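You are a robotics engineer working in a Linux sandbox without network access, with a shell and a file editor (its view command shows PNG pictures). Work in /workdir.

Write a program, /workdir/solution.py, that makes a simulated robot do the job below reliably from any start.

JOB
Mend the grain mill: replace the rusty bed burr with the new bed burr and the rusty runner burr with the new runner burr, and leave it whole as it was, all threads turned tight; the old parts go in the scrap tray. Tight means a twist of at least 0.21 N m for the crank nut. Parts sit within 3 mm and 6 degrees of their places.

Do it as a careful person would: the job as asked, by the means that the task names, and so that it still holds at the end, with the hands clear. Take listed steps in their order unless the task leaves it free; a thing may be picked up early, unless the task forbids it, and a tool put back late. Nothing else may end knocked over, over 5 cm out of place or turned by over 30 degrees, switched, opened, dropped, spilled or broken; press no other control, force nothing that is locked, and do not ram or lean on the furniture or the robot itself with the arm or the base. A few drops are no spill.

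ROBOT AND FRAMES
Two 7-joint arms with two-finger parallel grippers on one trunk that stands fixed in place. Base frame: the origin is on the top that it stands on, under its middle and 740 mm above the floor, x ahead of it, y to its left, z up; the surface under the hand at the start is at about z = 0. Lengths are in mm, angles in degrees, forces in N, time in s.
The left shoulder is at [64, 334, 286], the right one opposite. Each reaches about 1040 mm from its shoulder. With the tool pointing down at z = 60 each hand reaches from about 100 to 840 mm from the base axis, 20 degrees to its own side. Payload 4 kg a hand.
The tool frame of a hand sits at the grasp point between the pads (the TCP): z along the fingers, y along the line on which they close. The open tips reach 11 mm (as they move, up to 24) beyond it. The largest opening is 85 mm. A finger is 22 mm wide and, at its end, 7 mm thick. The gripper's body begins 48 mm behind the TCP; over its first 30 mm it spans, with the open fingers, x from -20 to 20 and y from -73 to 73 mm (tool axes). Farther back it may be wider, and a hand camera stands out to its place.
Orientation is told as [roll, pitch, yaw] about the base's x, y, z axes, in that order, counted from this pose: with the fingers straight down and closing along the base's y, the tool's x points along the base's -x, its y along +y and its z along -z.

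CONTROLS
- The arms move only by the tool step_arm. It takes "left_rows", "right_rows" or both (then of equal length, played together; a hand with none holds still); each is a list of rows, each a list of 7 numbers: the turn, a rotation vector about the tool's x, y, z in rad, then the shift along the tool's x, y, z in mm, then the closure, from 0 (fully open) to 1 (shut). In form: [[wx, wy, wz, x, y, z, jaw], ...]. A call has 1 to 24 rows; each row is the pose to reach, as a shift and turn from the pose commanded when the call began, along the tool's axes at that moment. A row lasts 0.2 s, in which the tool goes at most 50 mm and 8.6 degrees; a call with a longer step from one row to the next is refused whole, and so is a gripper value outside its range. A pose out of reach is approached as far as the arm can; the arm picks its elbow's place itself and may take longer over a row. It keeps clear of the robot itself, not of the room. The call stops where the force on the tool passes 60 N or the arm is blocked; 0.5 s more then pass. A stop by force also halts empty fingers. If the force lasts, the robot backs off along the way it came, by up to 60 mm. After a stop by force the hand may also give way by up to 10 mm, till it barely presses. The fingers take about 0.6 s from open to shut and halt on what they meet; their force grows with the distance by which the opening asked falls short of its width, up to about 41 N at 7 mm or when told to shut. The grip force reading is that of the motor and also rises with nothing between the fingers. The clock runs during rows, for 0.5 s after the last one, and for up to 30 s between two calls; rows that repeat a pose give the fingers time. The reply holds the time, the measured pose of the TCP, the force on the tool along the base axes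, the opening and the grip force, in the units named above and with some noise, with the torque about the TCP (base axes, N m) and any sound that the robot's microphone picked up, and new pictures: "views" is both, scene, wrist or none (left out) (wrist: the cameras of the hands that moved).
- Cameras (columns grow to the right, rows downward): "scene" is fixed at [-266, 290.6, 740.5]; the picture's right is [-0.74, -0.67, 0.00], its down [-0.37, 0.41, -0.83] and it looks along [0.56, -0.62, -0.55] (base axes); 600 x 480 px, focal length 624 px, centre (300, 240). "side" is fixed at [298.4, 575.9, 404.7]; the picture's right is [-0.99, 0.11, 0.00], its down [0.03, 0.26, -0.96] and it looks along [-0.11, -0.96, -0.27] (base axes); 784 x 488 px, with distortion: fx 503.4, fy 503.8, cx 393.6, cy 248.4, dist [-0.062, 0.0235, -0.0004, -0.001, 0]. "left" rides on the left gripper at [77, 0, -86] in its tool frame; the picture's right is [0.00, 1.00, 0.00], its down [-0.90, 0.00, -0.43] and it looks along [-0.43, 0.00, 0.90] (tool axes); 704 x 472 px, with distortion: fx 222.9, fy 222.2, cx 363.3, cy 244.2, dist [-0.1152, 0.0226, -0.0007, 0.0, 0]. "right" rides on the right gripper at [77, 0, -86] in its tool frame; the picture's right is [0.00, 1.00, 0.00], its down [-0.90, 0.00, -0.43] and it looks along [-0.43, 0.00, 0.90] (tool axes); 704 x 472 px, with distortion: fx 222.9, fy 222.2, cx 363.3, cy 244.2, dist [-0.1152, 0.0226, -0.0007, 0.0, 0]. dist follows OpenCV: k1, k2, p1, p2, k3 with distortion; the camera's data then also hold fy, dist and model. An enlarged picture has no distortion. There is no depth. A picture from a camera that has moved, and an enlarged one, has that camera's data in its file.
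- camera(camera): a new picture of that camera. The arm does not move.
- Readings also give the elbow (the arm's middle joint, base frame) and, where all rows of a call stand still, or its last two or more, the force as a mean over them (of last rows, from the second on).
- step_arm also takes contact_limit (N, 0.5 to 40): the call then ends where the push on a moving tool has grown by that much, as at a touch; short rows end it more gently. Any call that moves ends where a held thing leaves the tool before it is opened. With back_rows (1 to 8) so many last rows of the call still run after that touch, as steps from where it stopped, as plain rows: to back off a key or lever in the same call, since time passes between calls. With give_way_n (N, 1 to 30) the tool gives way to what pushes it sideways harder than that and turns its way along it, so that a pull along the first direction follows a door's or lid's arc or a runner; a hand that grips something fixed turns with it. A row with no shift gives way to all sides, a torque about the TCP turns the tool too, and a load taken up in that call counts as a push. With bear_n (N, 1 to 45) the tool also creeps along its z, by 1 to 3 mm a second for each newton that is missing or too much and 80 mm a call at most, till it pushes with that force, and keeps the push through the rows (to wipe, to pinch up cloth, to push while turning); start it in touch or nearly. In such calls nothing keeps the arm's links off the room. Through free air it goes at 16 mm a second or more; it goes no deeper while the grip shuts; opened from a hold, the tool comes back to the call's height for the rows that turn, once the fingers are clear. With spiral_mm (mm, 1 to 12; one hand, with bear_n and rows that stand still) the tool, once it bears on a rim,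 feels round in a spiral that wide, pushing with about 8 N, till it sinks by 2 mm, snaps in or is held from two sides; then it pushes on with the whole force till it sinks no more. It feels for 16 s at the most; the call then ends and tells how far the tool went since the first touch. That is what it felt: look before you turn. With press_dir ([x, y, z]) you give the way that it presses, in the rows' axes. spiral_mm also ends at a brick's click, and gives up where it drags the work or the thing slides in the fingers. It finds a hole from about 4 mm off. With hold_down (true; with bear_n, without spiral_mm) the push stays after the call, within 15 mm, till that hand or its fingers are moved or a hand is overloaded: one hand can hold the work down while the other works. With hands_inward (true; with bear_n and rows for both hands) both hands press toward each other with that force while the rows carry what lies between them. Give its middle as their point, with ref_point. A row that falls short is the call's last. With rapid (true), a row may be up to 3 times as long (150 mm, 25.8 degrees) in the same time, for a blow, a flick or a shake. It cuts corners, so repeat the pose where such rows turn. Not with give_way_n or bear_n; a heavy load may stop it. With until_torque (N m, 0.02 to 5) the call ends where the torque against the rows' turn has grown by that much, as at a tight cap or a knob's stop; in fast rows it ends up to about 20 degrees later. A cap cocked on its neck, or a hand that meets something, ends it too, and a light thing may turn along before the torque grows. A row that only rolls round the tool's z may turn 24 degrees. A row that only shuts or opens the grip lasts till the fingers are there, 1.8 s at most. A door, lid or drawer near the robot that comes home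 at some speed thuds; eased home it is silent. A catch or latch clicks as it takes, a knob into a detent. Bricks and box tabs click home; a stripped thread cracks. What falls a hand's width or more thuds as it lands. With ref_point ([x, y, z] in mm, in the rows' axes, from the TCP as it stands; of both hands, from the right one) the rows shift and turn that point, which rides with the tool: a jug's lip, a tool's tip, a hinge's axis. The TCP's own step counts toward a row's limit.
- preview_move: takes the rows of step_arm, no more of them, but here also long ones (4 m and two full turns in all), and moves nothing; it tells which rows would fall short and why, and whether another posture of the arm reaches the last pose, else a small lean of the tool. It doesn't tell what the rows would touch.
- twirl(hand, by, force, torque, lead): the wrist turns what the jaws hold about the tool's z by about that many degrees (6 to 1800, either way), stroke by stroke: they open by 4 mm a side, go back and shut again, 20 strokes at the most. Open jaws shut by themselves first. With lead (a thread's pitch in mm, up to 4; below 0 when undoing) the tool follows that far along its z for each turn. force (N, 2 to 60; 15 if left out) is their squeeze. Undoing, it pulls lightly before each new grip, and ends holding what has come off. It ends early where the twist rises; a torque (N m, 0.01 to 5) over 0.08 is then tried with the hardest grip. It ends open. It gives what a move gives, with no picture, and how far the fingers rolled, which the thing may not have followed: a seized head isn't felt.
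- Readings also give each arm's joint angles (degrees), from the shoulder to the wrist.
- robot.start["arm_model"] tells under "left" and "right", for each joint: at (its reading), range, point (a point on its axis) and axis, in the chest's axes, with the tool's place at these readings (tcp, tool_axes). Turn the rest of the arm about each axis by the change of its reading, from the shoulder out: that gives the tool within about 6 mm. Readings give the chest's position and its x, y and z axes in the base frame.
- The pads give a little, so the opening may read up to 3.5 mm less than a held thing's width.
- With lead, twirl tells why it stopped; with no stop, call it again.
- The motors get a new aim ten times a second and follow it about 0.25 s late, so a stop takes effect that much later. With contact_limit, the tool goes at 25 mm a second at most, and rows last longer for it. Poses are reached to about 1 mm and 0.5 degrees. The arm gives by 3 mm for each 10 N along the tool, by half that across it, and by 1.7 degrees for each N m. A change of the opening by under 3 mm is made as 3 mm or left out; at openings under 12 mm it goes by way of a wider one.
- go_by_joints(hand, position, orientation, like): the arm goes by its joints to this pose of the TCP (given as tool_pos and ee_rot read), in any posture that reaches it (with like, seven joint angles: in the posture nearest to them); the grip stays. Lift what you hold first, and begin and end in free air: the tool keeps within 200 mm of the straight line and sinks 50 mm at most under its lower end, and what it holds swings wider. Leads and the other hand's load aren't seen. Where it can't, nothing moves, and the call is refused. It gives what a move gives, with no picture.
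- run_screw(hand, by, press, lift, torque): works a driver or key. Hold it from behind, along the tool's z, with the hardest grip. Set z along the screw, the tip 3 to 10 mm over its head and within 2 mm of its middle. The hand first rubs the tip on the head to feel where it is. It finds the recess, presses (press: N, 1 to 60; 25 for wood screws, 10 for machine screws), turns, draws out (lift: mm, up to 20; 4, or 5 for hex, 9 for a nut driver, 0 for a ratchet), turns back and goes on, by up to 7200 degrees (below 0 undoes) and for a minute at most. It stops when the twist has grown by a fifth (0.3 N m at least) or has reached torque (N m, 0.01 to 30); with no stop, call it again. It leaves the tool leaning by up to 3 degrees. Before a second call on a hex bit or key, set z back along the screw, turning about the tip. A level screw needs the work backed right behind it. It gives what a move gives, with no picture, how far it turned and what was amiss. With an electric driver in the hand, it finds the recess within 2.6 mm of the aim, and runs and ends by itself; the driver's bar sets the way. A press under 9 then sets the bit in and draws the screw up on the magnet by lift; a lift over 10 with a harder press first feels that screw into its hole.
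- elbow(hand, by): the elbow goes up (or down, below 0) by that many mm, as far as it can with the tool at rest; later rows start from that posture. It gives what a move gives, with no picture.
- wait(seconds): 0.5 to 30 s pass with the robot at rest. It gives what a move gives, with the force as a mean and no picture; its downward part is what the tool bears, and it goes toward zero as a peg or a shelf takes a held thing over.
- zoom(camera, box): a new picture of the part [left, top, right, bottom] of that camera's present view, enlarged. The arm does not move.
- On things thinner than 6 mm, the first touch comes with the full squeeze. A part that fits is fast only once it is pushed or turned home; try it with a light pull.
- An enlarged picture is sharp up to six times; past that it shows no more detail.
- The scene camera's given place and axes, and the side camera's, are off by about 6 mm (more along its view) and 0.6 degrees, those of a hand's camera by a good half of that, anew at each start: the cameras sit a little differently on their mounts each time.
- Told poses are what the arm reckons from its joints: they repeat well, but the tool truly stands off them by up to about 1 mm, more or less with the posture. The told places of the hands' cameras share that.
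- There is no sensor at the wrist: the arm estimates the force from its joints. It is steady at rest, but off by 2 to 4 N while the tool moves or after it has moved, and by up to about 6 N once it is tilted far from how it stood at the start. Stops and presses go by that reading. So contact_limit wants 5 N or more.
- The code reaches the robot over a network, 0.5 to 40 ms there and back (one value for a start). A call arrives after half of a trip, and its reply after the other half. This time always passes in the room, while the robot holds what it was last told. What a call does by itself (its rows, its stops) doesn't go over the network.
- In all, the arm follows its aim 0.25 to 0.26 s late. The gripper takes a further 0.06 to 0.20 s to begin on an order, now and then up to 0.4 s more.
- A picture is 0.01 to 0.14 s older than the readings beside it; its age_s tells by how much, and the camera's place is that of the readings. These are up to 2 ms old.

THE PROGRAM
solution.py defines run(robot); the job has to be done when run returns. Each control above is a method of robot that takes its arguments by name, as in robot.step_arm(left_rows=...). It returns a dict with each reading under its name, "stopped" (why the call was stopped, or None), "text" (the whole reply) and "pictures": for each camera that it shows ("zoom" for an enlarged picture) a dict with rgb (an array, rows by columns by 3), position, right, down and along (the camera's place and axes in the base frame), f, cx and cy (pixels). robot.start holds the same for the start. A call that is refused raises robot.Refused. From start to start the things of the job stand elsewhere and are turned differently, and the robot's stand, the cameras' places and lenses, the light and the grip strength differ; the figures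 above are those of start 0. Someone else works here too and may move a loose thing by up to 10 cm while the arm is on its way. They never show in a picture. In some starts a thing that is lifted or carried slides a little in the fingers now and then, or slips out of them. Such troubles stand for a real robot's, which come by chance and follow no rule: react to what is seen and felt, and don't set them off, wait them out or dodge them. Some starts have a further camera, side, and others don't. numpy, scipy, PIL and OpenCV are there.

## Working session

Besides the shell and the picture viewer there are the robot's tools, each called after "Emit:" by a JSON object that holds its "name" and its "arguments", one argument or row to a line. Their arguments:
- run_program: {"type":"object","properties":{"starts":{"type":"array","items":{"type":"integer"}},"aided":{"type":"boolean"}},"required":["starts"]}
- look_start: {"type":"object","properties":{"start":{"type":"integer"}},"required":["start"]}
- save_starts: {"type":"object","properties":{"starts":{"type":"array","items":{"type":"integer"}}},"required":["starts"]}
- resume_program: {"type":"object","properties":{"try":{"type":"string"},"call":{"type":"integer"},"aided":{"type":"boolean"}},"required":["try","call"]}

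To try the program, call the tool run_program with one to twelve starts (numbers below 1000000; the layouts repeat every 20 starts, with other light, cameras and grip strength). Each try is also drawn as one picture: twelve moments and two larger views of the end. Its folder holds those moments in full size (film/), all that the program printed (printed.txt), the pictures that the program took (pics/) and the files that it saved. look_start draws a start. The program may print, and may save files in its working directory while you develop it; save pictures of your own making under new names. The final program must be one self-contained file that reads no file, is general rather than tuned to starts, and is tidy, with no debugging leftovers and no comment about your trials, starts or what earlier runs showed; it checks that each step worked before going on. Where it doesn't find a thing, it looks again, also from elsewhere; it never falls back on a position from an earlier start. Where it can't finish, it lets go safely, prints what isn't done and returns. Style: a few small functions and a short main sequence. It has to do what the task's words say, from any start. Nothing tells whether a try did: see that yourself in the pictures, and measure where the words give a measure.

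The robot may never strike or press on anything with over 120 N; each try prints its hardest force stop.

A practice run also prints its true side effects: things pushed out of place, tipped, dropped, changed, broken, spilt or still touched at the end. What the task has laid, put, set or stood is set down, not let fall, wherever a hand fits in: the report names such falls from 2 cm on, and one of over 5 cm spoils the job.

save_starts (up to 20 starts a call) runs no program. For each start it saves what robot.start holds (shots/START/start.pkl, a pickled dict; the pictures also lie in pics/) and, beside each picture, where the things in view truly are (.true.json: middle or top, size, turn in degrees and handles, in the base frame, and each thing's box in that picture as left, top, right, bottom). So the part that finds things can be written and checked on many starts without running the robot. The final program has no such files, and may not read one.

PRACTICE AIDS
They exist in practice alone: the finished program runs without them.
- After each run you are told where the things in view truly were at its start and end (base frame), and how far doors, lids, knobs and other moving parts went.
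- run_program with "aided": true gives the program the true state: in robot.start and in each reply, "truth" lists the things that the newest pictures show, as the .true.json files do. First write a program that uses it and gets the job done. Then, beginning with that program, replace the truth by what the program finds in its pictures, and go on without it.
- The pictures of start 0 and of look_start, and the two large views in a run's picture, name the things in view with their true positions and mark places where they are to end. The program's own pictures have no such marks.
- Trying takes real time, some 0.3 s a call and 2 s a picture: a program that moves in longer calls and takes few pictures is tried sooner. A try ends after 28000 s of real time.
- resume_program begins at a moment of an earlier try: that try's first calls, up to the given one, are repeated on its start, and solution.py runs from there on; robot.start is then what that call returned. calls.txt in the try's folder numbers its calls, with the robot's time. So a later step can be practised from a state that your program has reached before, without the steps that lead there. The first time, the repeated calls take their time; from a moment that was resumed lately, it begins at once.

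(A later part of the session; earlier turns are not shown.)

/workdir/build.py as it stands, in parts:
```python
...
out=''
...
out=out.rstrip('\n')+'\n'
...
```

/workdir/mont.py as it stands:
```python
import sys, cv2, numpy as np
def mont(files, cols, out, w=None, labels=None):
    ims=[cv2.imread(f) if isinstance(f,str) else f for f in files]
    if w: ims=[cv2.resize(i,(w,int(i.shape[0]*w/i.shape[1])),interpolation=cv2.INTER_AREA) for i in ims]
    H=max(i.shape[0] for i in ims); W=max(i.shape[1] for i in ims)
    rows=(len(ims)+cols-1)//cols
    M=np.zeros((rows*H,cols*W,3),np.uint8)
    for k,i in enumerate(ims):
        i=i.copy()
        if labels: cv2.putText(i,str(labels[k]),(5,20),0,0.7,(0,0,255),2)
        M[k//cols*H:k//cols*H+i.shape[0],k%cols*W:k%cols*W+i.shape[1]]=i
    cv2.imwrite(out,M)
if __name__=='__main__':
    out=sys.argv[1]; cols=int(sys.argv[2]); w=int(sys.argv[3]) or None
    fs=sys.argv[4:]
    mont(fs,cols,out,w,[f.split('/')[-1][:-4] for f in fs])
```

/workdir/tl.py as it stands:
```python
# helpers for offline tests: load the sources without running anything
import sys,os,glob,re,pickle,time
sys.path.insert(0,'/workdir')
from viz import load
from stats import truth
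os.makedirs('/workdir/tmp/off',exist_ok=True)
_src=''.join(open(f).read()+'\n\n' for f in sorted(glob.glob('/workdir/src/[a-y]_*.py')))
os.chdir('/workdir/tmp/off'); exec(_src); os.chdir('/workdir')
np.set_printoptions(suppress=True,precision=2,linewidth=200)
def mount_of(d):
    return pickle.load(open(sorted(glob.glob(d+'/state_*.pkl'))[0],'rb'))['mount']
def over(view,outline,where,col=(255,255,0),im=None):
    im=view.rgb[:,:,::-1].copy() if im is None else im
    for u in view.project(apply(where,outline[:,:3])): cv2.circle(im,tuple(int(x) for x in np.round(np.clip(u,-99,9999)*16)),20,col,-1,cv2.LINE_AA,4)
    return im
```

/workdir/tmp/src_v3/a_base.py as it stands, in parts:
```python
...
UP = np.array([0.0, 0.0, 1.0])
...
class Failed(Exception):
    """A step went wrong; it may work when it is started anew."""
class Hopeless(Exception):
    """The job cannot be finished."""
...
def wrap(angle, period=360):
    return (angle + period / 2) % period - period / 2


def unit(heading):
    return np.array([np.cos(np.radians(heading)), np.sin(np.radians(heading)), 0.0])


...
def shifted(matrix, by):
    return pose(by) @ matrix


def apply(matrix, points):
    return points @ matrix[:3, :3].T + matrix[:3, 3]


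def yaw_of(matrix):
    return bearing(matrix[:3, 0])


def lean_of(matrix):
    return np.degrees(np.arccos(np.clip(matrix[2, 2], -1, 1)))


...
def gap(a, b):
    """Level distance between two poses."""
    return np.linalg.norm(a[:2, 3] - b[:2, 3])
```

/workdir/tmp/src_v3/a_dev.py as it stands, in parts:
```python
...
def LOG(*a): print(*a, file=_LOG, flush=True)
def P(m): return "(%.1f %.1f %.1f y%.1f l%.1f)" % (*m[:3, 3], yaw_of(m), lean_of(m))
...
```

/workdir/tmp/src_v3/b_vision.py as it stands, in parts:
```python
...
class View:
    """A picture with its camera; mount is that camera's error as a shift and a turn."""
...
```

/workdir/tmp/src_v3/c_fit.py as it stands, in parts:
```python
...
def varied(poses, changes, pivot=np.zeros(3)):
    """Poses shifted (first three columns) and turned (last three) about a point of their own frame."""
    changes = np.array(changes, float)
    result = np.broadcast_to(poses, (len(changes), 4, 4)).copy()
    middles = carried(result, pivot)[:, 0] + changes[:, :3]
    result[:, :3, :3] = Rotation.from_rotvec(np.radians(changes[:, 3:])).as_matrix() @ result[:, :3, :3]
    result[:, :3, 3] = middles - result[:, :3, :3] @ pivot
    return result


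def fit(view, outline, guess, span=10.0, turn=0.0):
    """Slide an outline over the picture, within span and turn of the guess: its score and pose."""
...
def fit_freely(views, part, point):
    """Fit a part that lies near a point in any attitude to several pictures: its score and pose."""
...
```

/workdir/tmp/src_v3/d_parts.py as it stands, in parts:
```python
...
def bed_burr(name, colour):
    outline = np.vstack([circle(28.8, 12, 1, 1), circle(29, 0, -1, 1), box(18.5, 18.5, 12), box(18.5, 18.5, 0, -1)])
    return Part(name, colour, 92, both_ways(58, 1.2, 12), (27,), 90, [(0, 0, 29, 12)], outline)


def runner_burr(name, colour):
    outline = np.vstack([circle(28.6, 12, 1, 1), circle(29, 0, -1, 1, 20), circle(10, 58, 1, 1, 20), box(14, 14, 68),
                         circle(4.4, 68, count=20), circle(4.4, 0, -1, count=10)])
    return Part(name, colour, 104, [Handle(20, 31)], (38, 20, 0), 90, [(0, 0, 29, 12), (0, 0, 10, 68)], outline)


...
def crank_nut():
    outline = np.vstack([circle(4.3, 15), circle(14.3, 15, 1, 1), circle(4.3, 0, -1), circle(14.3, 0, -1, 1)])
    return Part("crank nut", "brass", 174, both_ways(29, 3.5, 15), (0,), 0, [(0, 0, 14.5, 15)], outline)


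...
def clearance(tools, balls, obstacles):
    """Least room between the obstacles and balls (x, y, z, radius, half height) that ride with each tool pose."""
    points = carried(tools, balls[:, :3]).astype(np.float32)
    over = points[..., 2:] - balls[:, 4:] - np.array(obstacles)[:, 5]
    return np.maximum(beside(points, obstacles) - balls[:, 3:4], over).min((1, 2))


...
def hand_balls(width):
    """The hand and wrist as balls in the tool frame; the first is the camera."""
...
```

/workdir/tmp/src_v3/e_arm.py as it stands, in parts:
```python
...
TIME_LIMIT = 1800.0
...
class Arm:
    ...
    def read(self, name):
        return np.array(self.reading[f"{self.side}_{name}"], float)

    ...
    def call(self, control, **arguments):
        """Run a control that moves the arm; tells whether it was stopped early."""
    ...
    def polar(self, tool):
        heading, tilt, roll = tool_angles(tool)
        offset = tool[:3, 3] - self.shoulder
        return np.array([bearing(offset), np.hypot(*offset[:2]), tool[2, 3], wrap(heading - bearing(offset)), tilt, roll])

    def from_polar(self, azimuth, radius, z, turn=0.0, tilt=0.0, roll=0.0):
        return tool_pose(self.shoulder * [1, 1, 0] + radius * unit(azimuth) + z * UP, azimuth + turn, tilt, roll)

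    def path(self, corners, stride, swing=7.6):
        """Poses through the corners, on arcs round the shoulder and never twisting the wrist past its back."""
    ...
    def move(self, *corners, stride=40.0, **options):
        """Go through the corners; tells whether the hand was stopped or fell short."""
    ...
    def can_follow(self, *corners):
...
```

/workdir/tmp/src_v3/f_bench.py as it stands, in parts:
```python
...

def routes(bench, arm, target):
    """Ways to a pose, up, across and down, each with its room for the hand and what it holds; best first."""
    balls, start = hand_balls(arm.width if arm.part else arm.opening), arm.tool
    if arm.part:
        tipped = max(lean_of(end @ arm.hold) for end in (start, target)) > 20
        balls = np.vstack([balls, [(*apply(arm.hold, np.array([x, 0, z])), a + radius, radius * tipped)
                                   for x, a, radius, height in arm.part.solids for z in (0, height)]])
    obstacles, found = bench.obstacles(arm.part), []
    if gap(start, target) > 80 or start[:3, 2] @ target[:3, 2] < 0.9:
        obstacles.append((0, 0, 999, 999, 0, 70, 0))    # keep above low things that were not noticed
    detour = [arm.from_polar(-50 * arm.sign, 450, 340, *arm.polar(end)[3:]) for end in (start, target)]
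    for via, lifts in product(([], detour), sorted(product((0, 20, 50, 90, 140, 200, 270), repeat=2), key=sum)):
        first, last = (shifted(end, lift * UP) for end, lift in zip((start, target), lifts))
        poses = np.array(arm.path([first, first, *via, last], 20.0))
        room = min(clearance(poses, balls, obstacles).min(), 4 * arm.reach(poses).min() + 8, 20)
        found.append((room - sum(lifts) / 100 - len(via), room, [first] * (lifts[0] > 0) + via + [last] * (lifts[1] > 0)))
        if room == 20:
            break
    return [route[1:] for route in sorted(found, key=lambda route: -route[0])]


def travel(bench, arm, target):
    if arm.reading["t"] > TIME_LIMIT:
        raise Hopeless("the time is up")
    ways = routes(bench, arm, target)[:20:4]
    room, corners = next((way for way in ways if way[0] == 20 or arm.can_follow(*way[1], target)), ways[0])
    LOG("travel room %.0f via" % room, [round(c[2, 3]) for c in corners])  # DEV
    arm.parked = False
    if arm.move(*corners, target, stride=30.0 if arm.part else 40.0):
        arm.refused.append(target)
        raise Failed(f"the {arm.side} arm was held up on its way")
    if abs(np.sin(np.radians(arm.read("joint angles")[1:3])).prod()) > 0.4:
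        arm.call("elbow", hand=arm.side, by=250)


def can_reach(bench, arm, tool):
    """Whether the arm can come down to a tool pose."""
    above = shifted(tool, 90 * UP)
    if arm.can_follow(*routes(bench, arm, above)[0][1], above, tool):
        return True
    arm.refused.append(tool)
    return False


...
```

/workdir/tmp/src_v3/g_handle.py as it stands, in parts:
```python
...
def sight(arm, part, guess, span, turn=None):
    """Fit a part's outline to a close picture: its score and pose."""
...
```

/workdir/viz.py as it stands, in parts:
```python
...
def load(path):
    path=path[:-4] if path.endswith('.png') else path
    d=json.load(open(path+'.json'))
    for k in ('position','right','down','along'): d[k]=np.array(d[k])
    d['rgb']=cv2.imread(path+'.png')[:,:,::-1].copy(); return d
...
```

```bash
cd /workdir; python3 - <<'E'
import re
s=open('src/f_bench.py').read()
old=s[s.index('def routes('):s.index('def can_reach(')]
new='''def routes(bench, arm, target):
    """Ways to a pose, up, across and down, each with whether it is plainly free and in reach; best first."""
    balls, start = hand_balls(arm.width if arm.part else arm.opening), arm.tool
    if arm.part:
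        tipped = max(lean_of(end @ arm.hold) for end in (start, target)) > 20
        balls = np.vstack([balls, [(*apply(arm.hold, np.array([x, 0, z])), a + radius, radius * tipped)
                                   for x, a, radius, height in arm.part.solids for z in (0, height)]])
    obstacles, found = bench.obstacles(arm.part), []
    if gap(start, target) > 80 or start[:3, 2] @ target[:3, 2] < 0.9:
        obstacles.append((0, 0, 999, 999, 0, 70, 0))    # keep above low things that were not noticed
    ends = [arm.polar(start), arm.polar(target)]
    detours = [[], [arm.from_polar(-50 * arm.sign, 450, 340, *end[3:]) for end in ends],
               [arm.from_polar(-30 * arm.sign, end[1], 300, *end[3:]) for end in ends]]
    for via, lifts in product(detours, sorted(product((0, 20, 50, 90, 140, 200, 270), repeat=2), key=sum)):
        first, last = (shifted(end, lift * UP) for end, lift in zip((start, target), lifts))
        poses = np.array(arm.path([first, first, *via, last], 20.0))
        room, reach = min(clearance(poses, balls, obstacles).min(), 20), np.clip(arm.reach(poses).min(), -24, 3)
        plain = room == 20 and reach == 3
        corners = [first] * (lifts[0] > 0) + via + [last] * (lifts[1] > 0)
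        found.append((room + reach / 2 - sum(lifts) / 100 - len(via), plain, corners))
        LOGROUTE(corners, room, reach)  # DEV
        if plain:
            break
    return [route[1:] for route in sorted(found, key=lambda route: -route[0])]


def travel(bench, arm, target):
    if arm.reading["t"] > TIME_LIMIT:
        raise Hopeless("the time is up")
    ways = routes(bench, arm, target)[:20:4]
    corners = next((corners for plain, corners in ways if plain or arm.can_follow(*corners, target)), ways[0][1])
    LOG("travel room %.0f reach %.0f via" % _ROUTES[id(corners)][1:], [round(c[2, 3]) for c in corners])  # DEV
    arm.parked = False
    if arm.move(*corners, target, stride=30.0 if arm.part else 40.0):
        arm.refused.append(target)
        raise Failed(f"the {arm.side} arm was held up on its way")
    if abs(np.sin(np.radians(arm.read("joint angles")[1:3])).prod()) > 0.4:
        arm.call("elbow", hand=arm.side, by=250)


'''
s=s.replace(old,new)
open('src/f_bench.py','w').write(s)
open('src/a_dev.py','a').write('''_ROUTES = {}
def LOGROUTE(corners, room, reach):
    if len(_ROUTES) > 3000: [_ROUTES.pop(k) for k in list(_ROUTES)[:2000]]
    _ROUTES.pop(id(corners), None); _ROUTES[id(corners)] = (corners, room, reach)
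''')
E
cat build.py; python3 build.py dev; time sh mockall.sh
```

```text
import sys,glob,re
dev=len(sys.argv)>1
out=''
for f in sorted(glob.glob('src/[a-y]_*.py')):
    if f.endswith('_dev.py') and not dev: continue
    out+=open(f).read().rstrip('\n')+'\n\n\n'
if not dev: out=''.join(l for l in out.splitlines(True) if not l.rstrip().endswith('# DEV'))
out=out.rstrip('\n')+'\n'
if len(sys.argv)>2: out+='\n'+open(sys.argv[2]).read()
open('solution.py','w').write(out)
compile(out,'solution.py','exec'); print(len(out.splitlines()),'lines')
1459 lines
0 ok	    calls 209 reach 99 8s cl:36 hl:32 rr:33 rb:22 nb:20 nr:34 hl:32 cl:36 cn:43 travel 20.0
1 ok	    calls 218 reach 99 8s cl:35 hl:34 rr:33 rb:22 nb:29 nb:23 nr:35 hl:34 cl:35 cn:43 travel 20.0
2 ok	    calls 210 reach 99 6s cl:34 hl:34 rr:33 rb:22 nb:16 nr:33 hl:34 cl:34 cn:43 travel 20.0
3 ok	    calls 222 reach 99 9s cl:36 hl:33 rr:33 rb:21 nb:48 nb:23 nr:30 hl:33 cl:36 cn:43 travel 20.0
4 ok	    calls 210 reach 99 7s cl:36 hl:34 rr:33 rb:22 nb:21 nr:35 hl:34 cl:36 cn:43 travel 20.0
5 ok	    calls 210 reach 99 6s cl:36 hl:34 rr:33 rb:22 nb:21 nr:31 hl:34 cl:36 cn:43 travel 20.0
6 ok	    calls 230 reach 99 28s cl:36 hl:34 rr:33 rb:21 nb:35 nb:23 nr:34 hl:34 cl:36 cn:43 travel 15.0
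7 ok	    calls 221 reach 99 9s cl:36 hl:34 rr:33 rb:22 nb:50 nb:24 nr:35 hl:34 cl:36 cn:43 travel 20.0
8 ok	    calls 223 reach 99 18s cl:36 hl:34 rr:32 rb:20 nb:42 nb:24 nr:34 hl:34 cl:36 cn:43 travel -31.0
9 ok	    calls 224 reach 99 12s cl:36 hl:34 rr:33 rb:21 nb:48 nb:24 nr:34 hl:34 cl:36 cn:43 travel 20.0
10 ok	    calls 209 reach 99 7s cl:36 hl:34 rr:33 rb:22 nb:23 nr:33 hl:34 cl:36 cn:42 travel 20.0
11 ok	    calls 221 reach 99 9s cl:36 hl:33 rr:33 rb:21 nb:47 nb:23 nr:34 hl:34 cl:36 cn:43 travel 20.0
12 ok	    calls 211 reach 99 7s cl:35 hl:34 rr:33 rb:22 nb:19 nr:35 hl:34 cl:35 cn:43 travel 20.0
13 ok	    calls 211 reach 99 9s cl:36 hl:34 rr:33 rb:21 nb:18 nr:35 hl:34 cl:36 cn:43 travel 20.0
14 ok	    calls 222 reach 99 16s cl:36 hl:34 rr:33 rb:21 nb:50 nb:23 nr:35 hl:34 cl:36 cn:43 travel 19.0
15 ok	    calls 212 reach 99 7s cl:36 hl:34 rr:33 rb:22 nb:21 nr:35 hl:34 cl:36 cn:43 travel 20.0
16 ok	    calls 222 reach 99 9s cl:36 hl:33 rr:33 rb:21 nb:41 nb:23 nr:34 hl:33 cl:36 cn:43 travel 20.0
17 ok	    calls 210 reach 99 6s cl:36 hl:34 rr:33 rb:22 nb:21 nr:29 hl:34 cl:36 cn:43 travel 20.0
18 ok	    calls 220 reach 99 9s cl:35 hl:34 rr:33 rb:22 nb:49 nb:25 nr:35 hl:34 cl:35 cn:43 travel 20.0
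19 ok	    calls 219 reach 99 7s cl:36 hl:34 rr:33 rb:21 nb:40 nb:24 nr:30 hl:34 cl:36 cn:43 travel 20.0
real	1m52.087s
user	3m10.857s
sys	0m3.562s
```

```bash
cd /workdir; cat t_hold.py; cat viz.py; ls runs/012_start105 | head -30; ls runs/012_start105/pics | wc -l; ls runs; df -h . | tail -1
```

```text
# how well does the dead-reckoned hold agree with the truth, and do loose things move?
import sys,glob,re,numpy as np
for d in sorted(glob.glob('runs/%s_start*'%sys.argv[1])):
    out=[]
    for l in open(d+'/log.txt'):
        m=re.match(r'sight (.*) (\d\.\d\d) \((\S+) (\S+) (\S+) y(\S+) l(\S+)\) TRUE \((\S+) (\S+) (\S+) y(\S+) l(\S+)\)',l)
        if m:
            v=[float(x) for x in m.groups()[1:]]; e=np.array(v[1:4])-v[6:9]
            if np.hypot(*e[:2])>2.5 or abs(e[2])>1.8 or v[10]>1 or v[0]<.36: out.append('   %s s%.2f e%s lean %.0f z%.0f'%(m.group(1),v[0],np.round(e,1),v[10],v[3]))
    print(d); print('\n'.join(out))
import json, cv2, numpy as np
from lib0 import proj
def load(path):
    path=path[:-4] if path.endswith('.png') else path
    d=json.load(open(path+'.json'))
    for k in ('position','right','down','along'): d[k]=np.array(d[k])
    d['rgb']=cv2.imread(path+'.png')[:,:,::-1].copy(); return d
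def circ(c,r,n=48):
    a=np.linspace(0,2*np.pi,n); return np.array(c)+np.stack([r*np.cos(a),r*np.sin(a),0*a],1)
def rect(c,a,b,yaw=0):
    t=np.radians(yaw);R=np.array([[np.cos(t),-np.sin(t),0],[np.sin(t),np.cos(t),0],[0,0,1]])
    return np.array(c)+np.array([[a,b,0],[-a,b,0],[-a,-b,0],[a,-b,0],[a,b,0]])@R.T/2
def draw(pic,curves,s=1,col=(0,255,255)):
    im=cv2.resize(pic['rgb'][:,:,::-1],None,fx=s,fy=s,interpolation=cv2.INTER_CUBIC)
    for c in curves:
        uv=(proj(pic,c)+0.5)*s-0.5
        cv2.polylines(im,[np.round(uv*16).astype(np.int32)],False,col,1,cv2.LINE_AA,4)
    return im
bare.png
calls.txt
film
film.png
log.txt
o021.jpg
o022.jpg
o073.jpg
o077.jpg
o080.jpg
o088.jpg
o092.jpg
o095.jpg
o103.jpg
o107.jpg
o110.jpg
o118.jpg
o122.jpg
o125.jpg
o136.jpg
o140.jpg
o144.jpg
o151.jpg
o155.jpg
o159.jpg
o162.jpg
o165.jpg
o185.jpg
o187.jpg
o188.jpg
146
002_start0
003_start0
004_start0
005_start0
006_start0
006_start11
006_start13
006_start7
007_start0
007_start1
007_start14
007_start16
007_start19
007_start2
007_start3
007_start4
007_start5
007_start6
007_start8
007_start9
008_start10
008_start12
008_start15
008_start7
009_start6
010_start6
011_start10
012_start102
012_start103
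012_start104
012_start105
012_start106
012_start107
012_start108
012_start109
012_start111
012_start112
012_start113
012_start117
/dev/vda        252G  2.1G   80G   3% /
```

```bash
cd /workdir; grep -n -B4 -A3 "room -" tmp/mock/log8.txt | cut -c1-200
```

```text
77-try 42.4 [-90. 189.  23. -86. -45.   0.] [ 19. 471.  23. -69. -45.   0.]
78-preview 13 every row is in reach
79-preview 15 every row is in reach
80-preview 12 every row is in reach
81:travel room -31 reach 3 via [300, 300]
82-try 34.9 [ 19. 471.  23. -69. -45.  -0.]
83-preview 11 every row is in reach
84-preview 10 every row is in reach
85:travel room -31 reach 3 via [300, 300]
86-spot wood 1.00
87-travel room 20 reach 3 via []
88-set down at (500.0 490.0 0.0 y-60.0 l0.0)
```

```bash
cd /workdir; cat > tmp/dbg_append.py <<'E'
_r=routes
def routes(bench,arm,target):
    n=len(_ROUTES); out=_r(bench,arm,target)
    if not out[0][0]:
        best={}
        for plain,c in out:
            k=(len([x for x in c if abs(x[2,3]-340)<.01]),len([x for x in c if abs(x[2,3]-300)<.01]))
            best.setdefault(k,[]).append((round(float(_ROUTES[id(c)][1])),round(float(_ROUTES[id(c)][2]))))
        LOG('ROUTES',np.round(arm.polar(arm.tool)),np.round(arm.polar(target)),{k:v[:3] for k,v in best.items()})
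    return out
E
python3 build.py dev tmp/dbg_append.py; python3 t_mock.py 8 6; grep ROUTES tmp/mock/log8.txt tmp/mock/log6.txt
```

```text
1470 lines
8 the mill is mended
t 449.45036340372394
    calls 223 reach 99 15s cl:36 hl:34 rr:32 rb:20 nb:42 nb:24 nr:34 hl:34 cl:36 cn:43 travel -31.0
6 the mill is mended
t 464.32915628828357
    calls 230 reach 99 24s cl:36 hl:34 rr:33 rb:21 nb:35 nb:23 nr:34 hl:34 cl:36 cn:43 travel 15.0
tmp/mock/log8.txt:ROUTES [-79. 616.  94. -11.  27.   0.] [-90. 189. 113. -86. -45.   0.] {(0, 2): [(-31, 3), (-31, 3), (-31, 3)], (0, 0): [(-68, -24), (-68, -24), (-68, -24)], (2, 0): [(-67, -24), (-67, -24), (-67, -24)]}
tmp/mock/log8.txt:ROUTES [-79. 616.  94. -11.  27.   0.] [-90. 189. 103. -86. -45.   0.] {(0, 2): [(-31, 3), (-31, 3), (-31, 3)], (0, 0): [(-68, -24), (-68, -24), (-68, -24)], (2, 0): [(-67, -24), (-67, -24), (-67, -24)]}
tmp/mock/log8.txt:ROUTES [-90. 189.  53. -86. -45.  -0.] [ 19. 471. 113. -69. -45.  -0.] {(0, 2): [(-31, 3), (-31, 3), (-31, 3)], (0, 0): [(-66, -24), (-66, -24), (-66, -24)], (2, 0): [(-67, -24), (-67, -24), (-67, -24)]}
tmp/mock/log8.txt:ROUTES [-90. 189.  53. -86. -45.  -0.] [ 24. 458. 133. -74. -45.  -0.] {(0, 2): [(-31, 3), (-31, 3), (-31, 3)], (0, 0): [(-66, -24), (-66, -24), (-65, -24)], (2, 0): [(-67, -24), (-67, -24), (-67, -24)]}
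tmp/mock/log6.txt:ROUTES [-78. 413. 223. -42.  27.   0.] [-79. 650. 118. -11.  27.   0.] {(0, 0): [(19, 3), (19, 3), (18, 3)], (2, 0): [(19, 3), (19, 3), (19, 3)], (0, 2): [(8, 3), (8, 3), (8, 3)]}
tmp/mock/log6.txt:ROUTES [-77. 542. 164. -13.  27.   0.] [-79. 650. 118. -11.  27.   0.] {(0, 0): [(19, 3), (19, 3), (19, 3)], (2, 0): [(19, 3), (19, 3), (19, 3)], (0, 2): [(8, 3), (8, 3), (8, 3)]}
tmp/mock/log6.txt:ROUTES [-77. 542. 164. -13.  27.   0.] [-79. 650.  68. -11.  27.   0.] {(0, 0): [(19, 3), (19, 3), (19, 3)], (2, 0): [(19, 3), (19, 3), (19, 3)], (0, 2): [(8, 3), (8, 3), (8, 3)]}
tmp/mock/log6.txt:ROUTES [-79. 650.  94. -11.  27.   0.] [-92. 534. 112. -63.   9.   0.] {(2, 0): [(15, 3), (15, 3), (15, 3)], (0, 2): [(15, 3), (15, 3), (12, 3)], (0, 0): [(-36, 3), (-36, 3), (-36, 3)]}
tmp/mock/log6.txt:ROUTES [-79. 650.  94. -11.  27.   0.] [ 27. 423. 112.  -7.   9.   0.] {(2, 0): [(15, 3), (15, 3), (15, 3)], (0, 0): [(15, 3), (15, 3), (15, 3)], (0, 2): [(15, 3), (15, 3), (12, 3)]}
tmp/mock/log6.txt:ROUTES [-79. 650.  94. -11.  27.   0.] [-92. 534. 102. -63.   9.   0.] {(2, 0): [(15, 3), (15, 3), (15, 3)], (0, 2): [(15, 3), (15, 3), (12, 3)], (0, 0): [(-36, 3), (-36, 3), (-36, 3)]}
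tmp/mock/log6.txt:ROUTES [-92. 534.  52. -63.   9.   0.] [ 27. 423. 112.  -7.   9.   0.] {(0, 0): [(19, 3), (19, 3), (19, 3)], (2, 0): [(19, 3), (19, 3), (19, 3)], (0, 2): [(10, 3), (10, 3), (7, 3)]}
tmp/mock/log6.txt:ROUTES [-92. 534.  52. -63.   9.   0.] [ 27. 380. 132.  -7.   9.   0.] {(2, 0): [(19, 3), (19, 3), (19, 3)], (0, 0): [(19, 3), (19, 3), (19, 3)], (0, 2): [(10, 3), (10, 3), (10, 3)]}
tmp/mock/log6.txt:ROUTES [ 27. 420.  54. -37.  27.   0.] [-79. 412. 206.  19.  27.   0.] {(0, 0): [(20, 3), (20, 3), (19, 3)]}
tmp/mock/log6.txt:ROUTES [-79. 418. 229.   9.   0.   0.] [ -9. 338. 116.  69.   0.   0.] {(0, 0): [(20, 3), (20, 3), (20, 3)]}
```

```bash
cd /workdir; python3 - <<'E'
s=open('src/f_bench.py').read()
old=s[s.index('def routes('):s.index('def travel(')]
new='''def load_balls(arm, tools):
    """The hand and what it holds as balls, for a way through these tool poses."""
    if not arm.part:
        return hand_balls(arm.opening)
    tipped = max(lean_of(tool @ arm.hold) for tool in tools) > 20
    return np.vstack([hand_balls(arm.width), [(*apply(arm.hold, np.array([x, 0, z])), a + radius, radius * tipped)
                                              for x, a, radius, height in arm.part.solids for z in (0, height)]])


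def routes(bench, arm, target):
    """Ways to a pose, up, across and down, each with whether it is plainly free and in reach; best first."""
    start, obstacles, found = arm.tool, bench.obstacles(arm.part), []
    if gap(start, target) > 80 or start[:3, 2] @ target[:3, 2] < 0.9:
        obstacles.append((0, 0, 999, 999, 0, 70, 0))    # keep above low things that were not noticed
    ends = [arm.polar(start), arm.polar(target)]
    detours = [[], [arm.from_polar(-50 * arm.sign, 450, 340, *end[3:]) for end in ends],
               [arm.from_polar(*end[:2], 300, end[3]) for end in ends]]
    for via, lifts in product(detours, sorted(product((0, 20, 50, 90, 140, 200, 270), repeat=2), key=sum)):
        first, last = (shifted(end, lift * UP) for end, lift in zip((start, target), lifts))
        poses = np.array(arm.path([first, first, *via, last], 20.0))
        room = min(clearance(poses, load_balls(arm, [first, *via, last]), obstacles).min(), 20)
        reach = np.clip(arm.reach(poses).min(), -24, 3)
        plain = room > 14 and reach == 3
        corners = [first] * (lifts[0] > 0) + via + [last] * (lifts[1] > 0)
        found.append((room + reach / 2 - sum(lifts) / 100 - len(via), plain, corners))
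        LOGROUTE(corners, room, reach)  # DEV
        if plain and room == 20:
            break
    return [route[1:] for route in sorted(found, key=lambda route: -route[0])]


'''
s=s.replace(old,new)
open('src/f_bench.py','w').write(s)
E
python3 build.py dev tmp/dbg_append.py; python3 t_mock.py 8; grep -E "ROUTES|travel room" tmp/mock/log8.txt | grep -v "room 20 reach 3 via \[[0-9]*\]"
```

```text
1475 lines
8 the mill is mended
t 449.75036340372395
    calls 224 reach 99 16s cl:36 hl:34 rr:32 rb:20 nb:42 nb:24 nr:34 hl:34 cl:36 cn:43 travel -9.0
travel room 20 reach 3 via [247, 158]
travel room 20 reach 3 via [118, 283]
travel room 20 reach 3 via [245, 336]
travel room 20 reach 3 via [276, 217]
ROUTES [-79. 616.  94. -11.  27.   0.] [-90. 189. 113. -86. -45.   0.] {(0, 2): [(-9, 3), (-9, 3), (-9, 3)], (0, 0): [(-68, -24), (-68, -24), (-68, -24)], (2, 0): [(-67, -24), (-67, -24), (-67, -24)]}
ROUTES [-79. 616.  94. -11.  27.   0.] [-90. 189. 103. -86. -45.   0.] {(0, 2): [(-9, 3), (-9, 3), (-9, 3)], (0, 0): [(-68, -24), (-68, -24), (-68, -24)], (2, 0): [(-67, -24), (-67, -24), (-67, -24)]}
travel room -9 reach 3 via [300, 300]
travel room 20 reach 3 via [143, 300, 300, 153]
travel room 20 reach 3 via [113, 124]
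travel room 20 reach 3 via [144, 243]
travel room 20 reach 3 via [176, 275]
travel room 20 reach 3 via [198, 297]
travel room 20 reach 3 via [249, 246]
travel room 20 reach 3 via [326, 275]
travel room 20 reach 3 via [253, 128]
travel room 20 reach 3 via [147, 246]
```

```bash
cd /workdir; ls runs/012_start105/pics | head -40; python3 -c "
import pickle
d=pickle.load(open('runs/012_start105/s021.pkl','rb')); print(d.keys(), d['text'], d['picture'].keys()); print(d['truth'][:2])"; cat runs/012_start105/pics/$(ls runs/012_start105/pics | grep zoom.json | head -1)
```

```text
000_left.json
000_left.png
000_right.json
000_right.png
000_scene.json
000_scene.png
000_side.json
000_side.png
005_left.json
005_left.png
008_left.json
008_left.png
009_zoom.json
009_zoom.png
011_left.json
011_left.png
012_zoom.json
012_zoom.png
015_left.json
015_left.png
016_zoom.json
016_zoom.png
018_left.json
018_left.png
019_zoom.json
019_zoom.png
022_left.json
022_left.png
023_zoom.json
023_zoom.png
026_left.json
026_left.png
027_zoom.json
027_zoom.png
028_zoom.json
028_zoom.png
090_left.json
090_left.png
092_zoom.json
092_zoom.png
dict_keys(['picture', 'mount', 'guess', 'found', 'text', 'tool', 'hold', 'truth']) new bed burr 0.65 dict_keys(['position', 'right', 'down', 'along', 'f', 'cx', 'cy', 'age_s'])
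[{'name': 'new bed burr', 'centre': [214.0, -25.0, 6.0], 'size': [58.0, 58.0, 12.0], 'yaw': -20.0, 'tilt': 0, 'foot_top_z': [0.0, 12.0]}, {'name': 'new runner burr', 'centre': [33.0, -121.0, 34.0], 'size': [58.0, 58.0, 68.0], 'yaw': 72.0, 'tilt': 0, 'foot_top_z': [0.0, 68.0]}]
{"position": [198.7, -211.2, 415.3], "right": [-0.9682, -0.2501, 0.0002], "down": [-0.2254, 0.873, 0.4324], "along": [-0.1084, 0.4187, -0.9017], "f": 1562.6, "cx": 357.7, "cy": 707.6, "age_s": 0.111}
```

```bash
cd /workdir; python3 build.py dev; cat > t_sight.py <<'E'
# regression of sight() on saved pictures: old vs new fit, against truth
from tl import *
import json
RUN=sys.argv[1]; only=sys.argv[2:] 
MK={'new bed burr':lambda:bed_burr('new bed burr','steel'),'rusty bed burr':lambda:bed_burr('rusty bed burr','rust'),'new runner burr':lambda:runner_burr('new runner burr','steel'),'rusty runner burr':lambda:runner_burr('rusty runner burr','rust'),'hopper':mill_hopper,'crank':mill_crank,'crank nut':crank_nut}
rows=[]
for d in sorted(glob.glob('runs/%s_start*'%RUN)):
    if only and d.split('start')[1] not in only: continue
    js={f:json.load(open(f)) for f in glob.glob(d+'/pics/*_zoom.json')}
    for f in sorted(glob.glob(d+'/s[0-9]*.pkl')):
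        S=pickle.load(open(f,'rb')); name,old=S['text'][:-5],float(S['text'][-4:])
        pf=[k for k,j in js.items() if np.allclose(j['position'],S['picture']['position'],atol=.06) and abs(j['cx']-S['picture']['cx'])<.06 and abs(j['cy']-S['picture']['cy'])<.06]
        if not pf: continue
        view=View(load(pf[0][:-5]),S['mount']); part=MK[name]()
        t=[t for t in S['truth'] or [] if t and t.get('name')=={'hopper':'mill hopper','crank':'mill crank'}.get(name,name)]
        g=S['guess']; span=12 if g[2,3]<10 else 5
        sc,fo=fit(view,part.outline,g,span,min(part.period/2,45 if g[2,3]<10 and 'new' in name else 8))
        e=eo=np.array([np.nan]*3); ey=np.nan
        if t:
            t=t[0]; c=np.array(t['centre'],float)-[0,0,part.height/2]
            if name=='crank': c-=41*unit(t['yaw'])
            e=fo[:3,3]-c; eo=S['found'][:3,3]-c; ey=wrap(yaw_of(fo)-t['yaw'],part.period or 1e-9)
        rows.append((d[-3:],os.path.basename(f),name,old,sc,gap(fo,S['found']),np.hypot(*e[:2]),np.hypot(*eo[:2]),ey,g[2,3]))
pickle.dump(rows,open('tmp/sight_rows.pkl','wb'))
for name in MK:
    R=[r for r in rows if r[2]==name]; A=np.array([r[3:] for r in R])
    print(name,len(R),'old score %.2f new %.2f (min %.2f)'%(np.median(A[:,0]),np.median(A[:,1]),A[:,1].min()),'shift med %.2f'%np.median(A[:,2]),'err new %.2f old %.2f'%(np.nanmedian(A[:,3]),np.nanmedian(A[:,4])))
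    for r in R:
        if r[4]<.38 or r[5]>.8: print('    ',r[0],r[1],'old %.2f new %.2f shift %.1f err %.1f olderr %.1f yawerr %.0f z %.0f'%r[3:])
E
time python3 t_sight.py 012
```

```text
1464 linesTraceback (most recent call last):
  File "/workdir/t_sight.py", line 17, in <module>
    sc,fo=fit(view,part.outline,g,span,min(part.period/2,45 if g[2,3]<10 and 'new' in name else 8))
          ~~~^^^^^^^^^^^^^^^^^^^^^^^^^^^^^^^^^^^^^^^^^^^^^^^^^^^^^^^^^^^^^^^^^^^^^^^^^^^^^^^^^^^^^^
  File "<string>", line 294, in fit
  File "<string>", line 281, in varied
  File "<string>", line 253, in carried
numpy._core._exceptions._ArrayMemoryError: Unable to allocate 8.39 GiB for an array with shape (19375, 19375, 3) and data type float64

real	0m1.377s
user	0m1.441s
sys	0m0.124s
```

```bash
cd /workdir; sed -i 's/middles = carried(result, pivot)\[:, 0\] + changes/middles = carried(result, pivot[None])[:, 0] + changes/' src/c_fit.py; time python3 t_sight.py 012
```

```text
Still running in the background as job /tmp/bash_jobs.1000/8c350f31933f (pid 2899).
```

```bash
cd /workdir; ls runs/012_start105/pics | tail -24; grep -n "EXTRA\|MISHAP" runs/012_start105/log.txt | cut -c1-600 | tail -4; ls runs/012_start109/pics | tail -24;  grep -n "EXTRA" runs/012_start109/log.txt | cut -c1-600 | tail -2
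```

```text
229_zoom.json
229_zoom.png
231_left.json
231_left.png
232_zoom.json
232_zoom.png
233_zoom.json
233_zoom.png
236_left.json
236_left.png
237_zoom.json
237_zoom.png
238_zoom.json
238_zoom.png
240_left.json
240_left.png
241_zoom.json
241_zoom.png
242_zoom.json
242_zoom.png
243_left.json
243_left.png
244_scene.json
244_scene.png
257:EXTRA #173 [('mill leaflet', [479.0, -185.0, 133.0], -92.0, 0), ('crank nut', [290.0, 11.0, 8.0], -71.0, 0), ('mill crank', [440.0, 159.0, 20.0], -20.0, 0), ('mill hopper', [230.0, 69.0, 39.0], -21.0, 0), ('rusty runner burr', [230.0, -503.0, 38.0], -89.0, 0), ('rusty bed burr', [230.0, -414.0, 10.0], -90.0, 0), ('new bed burr', [190.0, -180.0, 98.0], -90.0, 0), ('new runner burr', [88.0, -103.0, 41.0], 115.0, 18)]
260:EXTRA #176 [('mill leaflet', [479.0, -185.0, 133.0], -92.0, 0), ('crank nut', [290.0, 11.0, 8.0], -71.0, 0), ('mill crank', [440.0, 159.0, 20.0], -20.0, 0), ('mill hopper', [230.0, 69.0, 39.0], -21.0, 0), ('rusty runner burr', [230.0, -503.0, 38.0], -89.0, 0), ('rusty bed burr', [230.0, -414.0, 10.0], -90.0, 0), ('new bed burr', [190.0, -180.0, 98.0], -90.0, 0), ('new runner burr', [88.0, -103.0, 41.0], 115.0, 18)]
320:EXTRA #210 [('mill leaflet', [479.0, -185.0, 133.0], -92.0, 0), ('crank nut', [290.0, 11.0, 8.0], -71.0, 0), ('mill crank', [440.0, 159.0, 20.0], -20.0, 0), ('mill hopper', [230.0, 69.0, 39.0], -21.0, 0), ('rusty runner burr', [230.0, -503.0, 38.0], -89.0, 0), ('rusty bed burr', [230.0, -414.0, 10.0], -90.0, 0), ('new bed burr', [190.0, -180.0, 98.0], -90.0, 0), ('new runner burr', [88.0, -103.0, 41.0], 115.0, 18)]
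128_zoom.json
128_zoom.png
129_zoom.json
129_zoom.png
131_left.json
131_left.png
132_zoom.json
132_zoom.png
135_left.json
135_left.png
137_left.json
137_left.png
138_zoom.json
138_zoom.png
139_zoom.json
139_zoom.png
141_left.json
141_left.png
142_zoom.json
142_zoom.png
143_left.json
143_left.png
144_scene.json
144_scene.png
123:EXTRA #94 [('mill hopper', [240.0, -80.0, 120.0], -90.0, 0), ('mill crank', [240.0, -122.0, 180.0], -90.0, 4), ('rusty runner burr', [240.0, -80.0, 138.0], -90.0, 0), ('mill leaflet', [462.0, -72.0, 133.0], -90.0, 0), ('new bed burr', [156.0, 249.0, 6.0], 57.0, 0), ('new runner burr', [292.0, 77.0, 34.0], 176.0, 0), ('crank nut', [271.0, -23.0, 89.0], -162.0, 0)]
173:EXTRA #123 [('mill hopper', [240.0, -80.0, 120.0], -90.0, 0), ('mill crank', [240.0, -122.0, 180.0], -90.0, 4), ('rusty runner burr', [240.0, -80.0, 138.0], -90.0, 0), ('mill leaflet', [462.0, -72.0, 133.0], -90.0, 0), ('new bed burr', [156.0, 249.0, 6.0], 57.0, 0), ('new runner burr', [292.0, 77.0, 34.0], 176.0, 0), ('crank nut', [271.0, -23.0, 89.0], -162.0, 0)]
```

```bash
cd /workdir; ls runs/012_start105/pics | grep png | tail -26 | tr '\n' ' '; ls runs/012_start109/pics | grep png | tail -26 | tr '\n' ' '; P=runs/012_start105/pics; Q=runs/012_start109/pics; python3 mont.py tmp/m.png 4 400 $P/210*.png $P/211*.png $P/213*.png $P/214*.png $Q/093*.png $Q/096*.png $Q/097*.png $Q/099*.png $Q/100*.png
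```

```text
208_scene.png 210_left.png 211_zoom.png 213_left.png 214_zoom.png 217_zoom.png 218_left.png 219_zoom.png 220_zoom.png 222_left.png 223_zoom.png 224_zoom.png 227_left.png 228_zoom.png 229_zoom.png 231_left.png 232_zoom.png 233_zoom.png 236_left.png 237_zoom.png 238_zoom.png 240_left.png 241_zoom.png 242_zoom.png 243_left.png 244_scene.png 102_zoom.png 110_left.png 111_scene.png 113_left.png 114_scene.png 116_left.png 117_zoom.png 119_left.png 120_zoom.png 122_zoom.png 123_left.png 124_zoom.png 125_zoom.png 127_left.png 128_zoom.png 129_zoom.png 131_left.png 132_zoom.png 135_left.png 137_left.png 138_zoom.png 139_zoom.png 141_left.png 142_zoom.png 143_left.png 144_scene.png 
```

View /workdir/tmp/m.png

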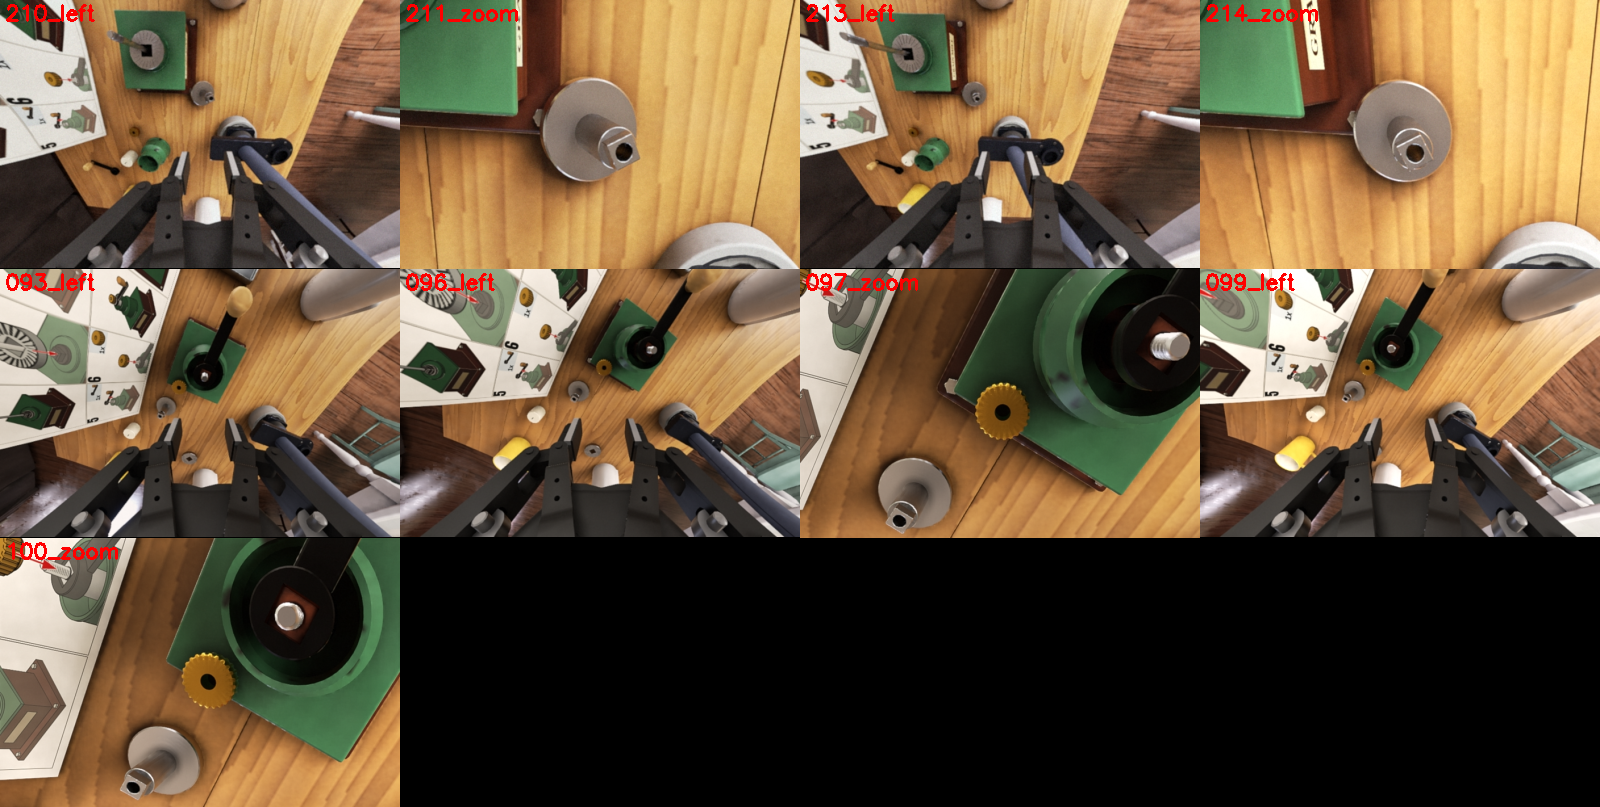

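```bash
cd /workdir; cat > t_free.py <<'E'
from tl import *
def case(d,pics,part,point,mill):
    m=mount_of(d); V=[View(load(glob.glob(d+'/pics/%s*.png'%p)[0]),m) for p in pics]
    t=time.time(); s,f=fit_freely(V,part,np.array(point,float)); print(part.name,'%.2f'%s,P(f),'middle',apply(f,part.height/2*UP),'%.1fs'%(time.time()-t))
    return [cv2.resize(over(v,part.outline,f),(500,400)) for v in V]
ims=case('runs/012_start105',['211','214'],runner_burr('r','steel'),[95,-98,15],0)
ims+=case('runs/012_start109',['097','100'],crank_nut(),[278,-18,93],0)
case('runs/012_start109',['097','100'],crank_nut(),[292,77,10],0)
case('runs/012_start109',['097','100'],bed_burr('b','steel'),[292,77,10],0)
case('runs/012_start109',['097','100'],runner_burr('r','steel'),[292,77,10],0)
cv2.imwrite('tmp/m.png',np.hstack(ims))
E
python3 t_free.py; cat /tmp/bash_jobs.1000/8c350f31933f/stdout
```

```text
r 0.39 (97.0 -103.3 19.3 y-132.5 l157.4) middle [ 108.87 -108.78  -12.04] 8.6s
crank nut 0.51 (272.1 -21.8 81.2 y78.8 l3.2) middle [271.9  -22.13  88.74] 7.3s
crank nut 0.10 (308.3 54.6 3.7 y-105.6 l76.2) middle [304.69  60.89   5.49] 6.9s
b 0.36 (296.0 83.7 -6.7 y80.2 l18.2) middle [295.14  82.06  -1.03] 7.0s
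r 0.37 (293.1 80.5 8.7 y133.2 l162.9) middle [303.07  80.98 -23.83] 6.8s
new bed burr 62 old score 0.63 new 0.63 (min 0.22) shift med 0.01 err new 1.46 old 1.46
     103 s181.pkl old 0.22 new 0.22 shift 0.1 err 390.9 olderr 391.0 yawerr 19 z 92
     113 s157.pkl old 0.37 new 0.36 shift 0.0 err 3.1 olderr 3.0 yawerr -1 z 30
rusty bed burr 51 old score 0.56 new 0.56 (min 0.23) shift med 0.02 err new 1.04 old 1.05
     104 s155.pkl old 0.36 new 0.36 shift 0.0 err 0.4 olderr 0.4 yawerr -1 z 30
     104 s181.pkl old 0.23 new 0.23 shift 0.0 err 431.0 olderr 431.0 yawerr 30 z 92
     104 s183.pkl old 0.47 new 0.31 shift 0.3 err 5.8 olderr 5.5 yawerr 10 z 0
     104 s194.pkl old 0.37 new 0.37 shift 0.0 err 0.8 olderr 0.8 yawerr 0 z 30
     104 s209.pkl old 0.36 new 0.36 shift 0.0 err 0.9 olderr 0.9 yawerr -0 z 30
     104 s224.pkl old 0.38 new 0.38 shift 0.0 err 0.8 olderr 0.8 yawerr -1 z 30
     104 s239.pkl old 0.37 new 0.37 shift 0.0 err 0.8 olderr 0.8 yawerr -0 z 30
new runner burr 62 old score 0.44 new 0.43 (min 0.06) shift med 0.03 err new 2.15 old 2.15
     102 s022.pkl old 0.28 new 0.27 shift 0.0 err 257.9 olderr 257.9 yawerr 37 z 0
     103 s022.pkl old 0.22 new 0.22 shift 0.1 err 177.3 olderr 177.3 yawerr -21 z 0
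     104 s023.pkl old 0.22 new 0.21 shift 0.1 err 268.5 olderr 268.5 yawerr -35 z 0
     105 s022.pkl old 0.25 new 0.25 shift 0.0 err 205.8 olderr 205.8 yawerr -3 z 0
     105 s185.pkl old 0.19 new 0.22 shift 3.1 err 131.3 olderr 128.8 yawerr -31 z 104
     105 s187.pkl old 0.14 new 0.12 shift 0.5 err 328.4 olderr 328.0 yawerr -7 z 0
     105 s188.pkl old 0.16 new 0.14 shift 0.8 err 110.1 olderr 109.7 yawerr -42 z 0
     105 s191.pkl old 0.16 new 0.18 shift 0.5 err 10.6 olderr 10.3 yawerr -33 z 0
     105 s192.pkl old 0.06 new 0.06 shift 0.3 err 821.4 olderr 821.2 yawerr -23 z 0
     105 s195.pkl old 0.08 new 0.08 shift 0.8 err 787.6 olderr 787.4 yawerr 20 z 0
     105 s196.pkl old 0.18 new 0.17 shift 0.0 err 4.2 olderr 4.2 yawerr 11 z 0
     105 s199.pkl old 0.10 new 0.10 shift 0.0 err 477.2 olderr 477.2 yawerr -19 z 0
     105 s200.pkl old 0.20 new 0.19 shift 0.0 err 509.8 olderr 509.8 yawerr -24 z 0
     105 s203.pkl old 0.15 new 0.14 shift 0.1 err 688.3 olderr 688.4 yawerr 2 z 0
     105 s204.pkl old 0.07 new 0.07 shift 15.1 err 330.2 olderr 323.2 yawerr 43 z 0
     105 s207.pkl old 0.12 new 0.11 shift 0.0 err 206.8 olderr 206.8 yawerr -17 z 0
     105 s208.pkl old 0.10 new 0.09 shift 0.1 err 378.1 olderr 378.1 yawerr 25 z 0
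     106 s024.pkl old 0.25 new 0.24 shift 0.0 err 198.4 olderr 198.4 yawerr 4 z 0
     107 s022.pkl old 0.25 new 0.25 shift 0.0 err 218.8 olderr 218.8 yawerr -24 z 0
     108 s024.pkl old 0.25 new 0.25 shift 0.0 err 192.6 olderr 192.6 yawerr -26 z 0
     109 s022.pkl old 0.25 new 0.25 shift 0.1 err 218.7 olderr 218.7 yawerr -22 z 0
     111 s022.pkl old 0.22 new 0.22 shift 0.0 err 257.0 olderr 257.0 yawerr -0 z 0
     112 s022.pkl old 0.25 new 0.25 shift 0.0 err 224.7 olderr 224.7 yawerr -17 z 0
     113 s024.pkl old 0.25 new 0.25 shift 0.0 err 166.6 olderr 166.6 yawerr 24 z 0
     117 s022.pkl old 0.24 new 0.24 shift 0.0 err 143.1 olderr 143.1 yawerr 5 z 0
rusty runner burr 33 old score 0.51 new 0.50 (min 0.38) shift med 0.02 err new 1.08 old 1.10
hopper 64 old score 0.49 new 0.49 (min 0.17) shift med 0.02 err new 1.14 old 1.13
     103 s242.pkl old 0.15 new 0.17 shift 3.7 err 168.7 olderr 165.1 yawerr 0 z 81
     105 s095.pkl old 0.33 new 0.33 shift 0.0 err 1.6 olderr 1.6 yawerr 0 z 81
     117 s107.pkl old 0.37 new 0.37 shift 0.0 err 0.8 olderr 0.9 yawerr 0 z 31
crank 68 old score 0.51 new 0.48 (min 0.39) shift med 0.06 err new 1.25 old 1.22
crank nut 53 old score 0.47 new 0.40 (min 0.08) shift med 0.03 err new 1.24 old 1.23
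     104 s075.pkl old 0.42 new 0.36 shift 0.0 err 1.3 olderr 1.3 yawerr 0 z 30
     107 s074.pkl old 0.41 new 0.35 shift 0.0 err 1.9 olderr 1.9 yawerr -0 z 30
     109 s083.pkl old 0.36 new 0.35 shift 0.1 err 65.6 olderr 65.6 yawerr -0 z 174
     109 s102.pkl old 0.35 new 0.34 shift 0.1 err 65.7 olderr 65.7 yawerr -0 z 174
     109 s104.pkl old 0.15 new 0.16 shift 0.0 err 31.8 olderr 31.7 yawerr -0 z 0
     109 s105.pkl old 0.20 new 0.25 shift 1.1 err 241.9 olderr 240.9 yawerr -0 z 0
     109 s108.pkl old 0.16 new 0.15 shift 3.4 err 29.4 olderr 32.3 yawerr -0 z 0
     109 s109.pkl old 0.21 new 0.26 shift 1.2 err 243.1 olderr 242.0 yawerr -0 z 0
     109 s112.pkl old 0.09 new 0.08 shift 0.0 err 366.4 olderr 366.4 yawerr -0 z 0
     109 s117.pkl old 0.22 new 0.27 shift 0.3 err 251.9 olderr 251.6 yawerr -0 z 0
     109 s118.pkl old 0.17 new 0.17 shift 0.8 err 46.6 olderr 47.5 yawerr -0 z 0
     109 s121.pkl old 0.10 new 0.08 shift 0.1 err 367.7 olderr 367.7 yawerr -0 z 0
     112 s076.pkl old 0.42 new 0.35 shift 0.0 err 0.8 olderr 0.8 yawerr 0 z 29
     113 s075.pkl old 0.41 new 0.34 shift 0.0 err 0.5 olderr 0.5 yawerr 0 z 29
     117 s075.pkl old 0.40 new 0.33 shift 0.0 err 1.2 olderr 1.2 yawerr -0 z 30
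```

```bash
cd /workdir; for d in runs/012_start10[3459] runs/008_start7; do echo == $d; grep -n -B7 "MISHAP.*slip" $d/log.txt | grep -v "pic #" | cut -c1-170; done
```

```text
== runs/012_start103
== runs/012_start104
== runs/012_start105
== runs/012_start109
== runs/008_start7
```

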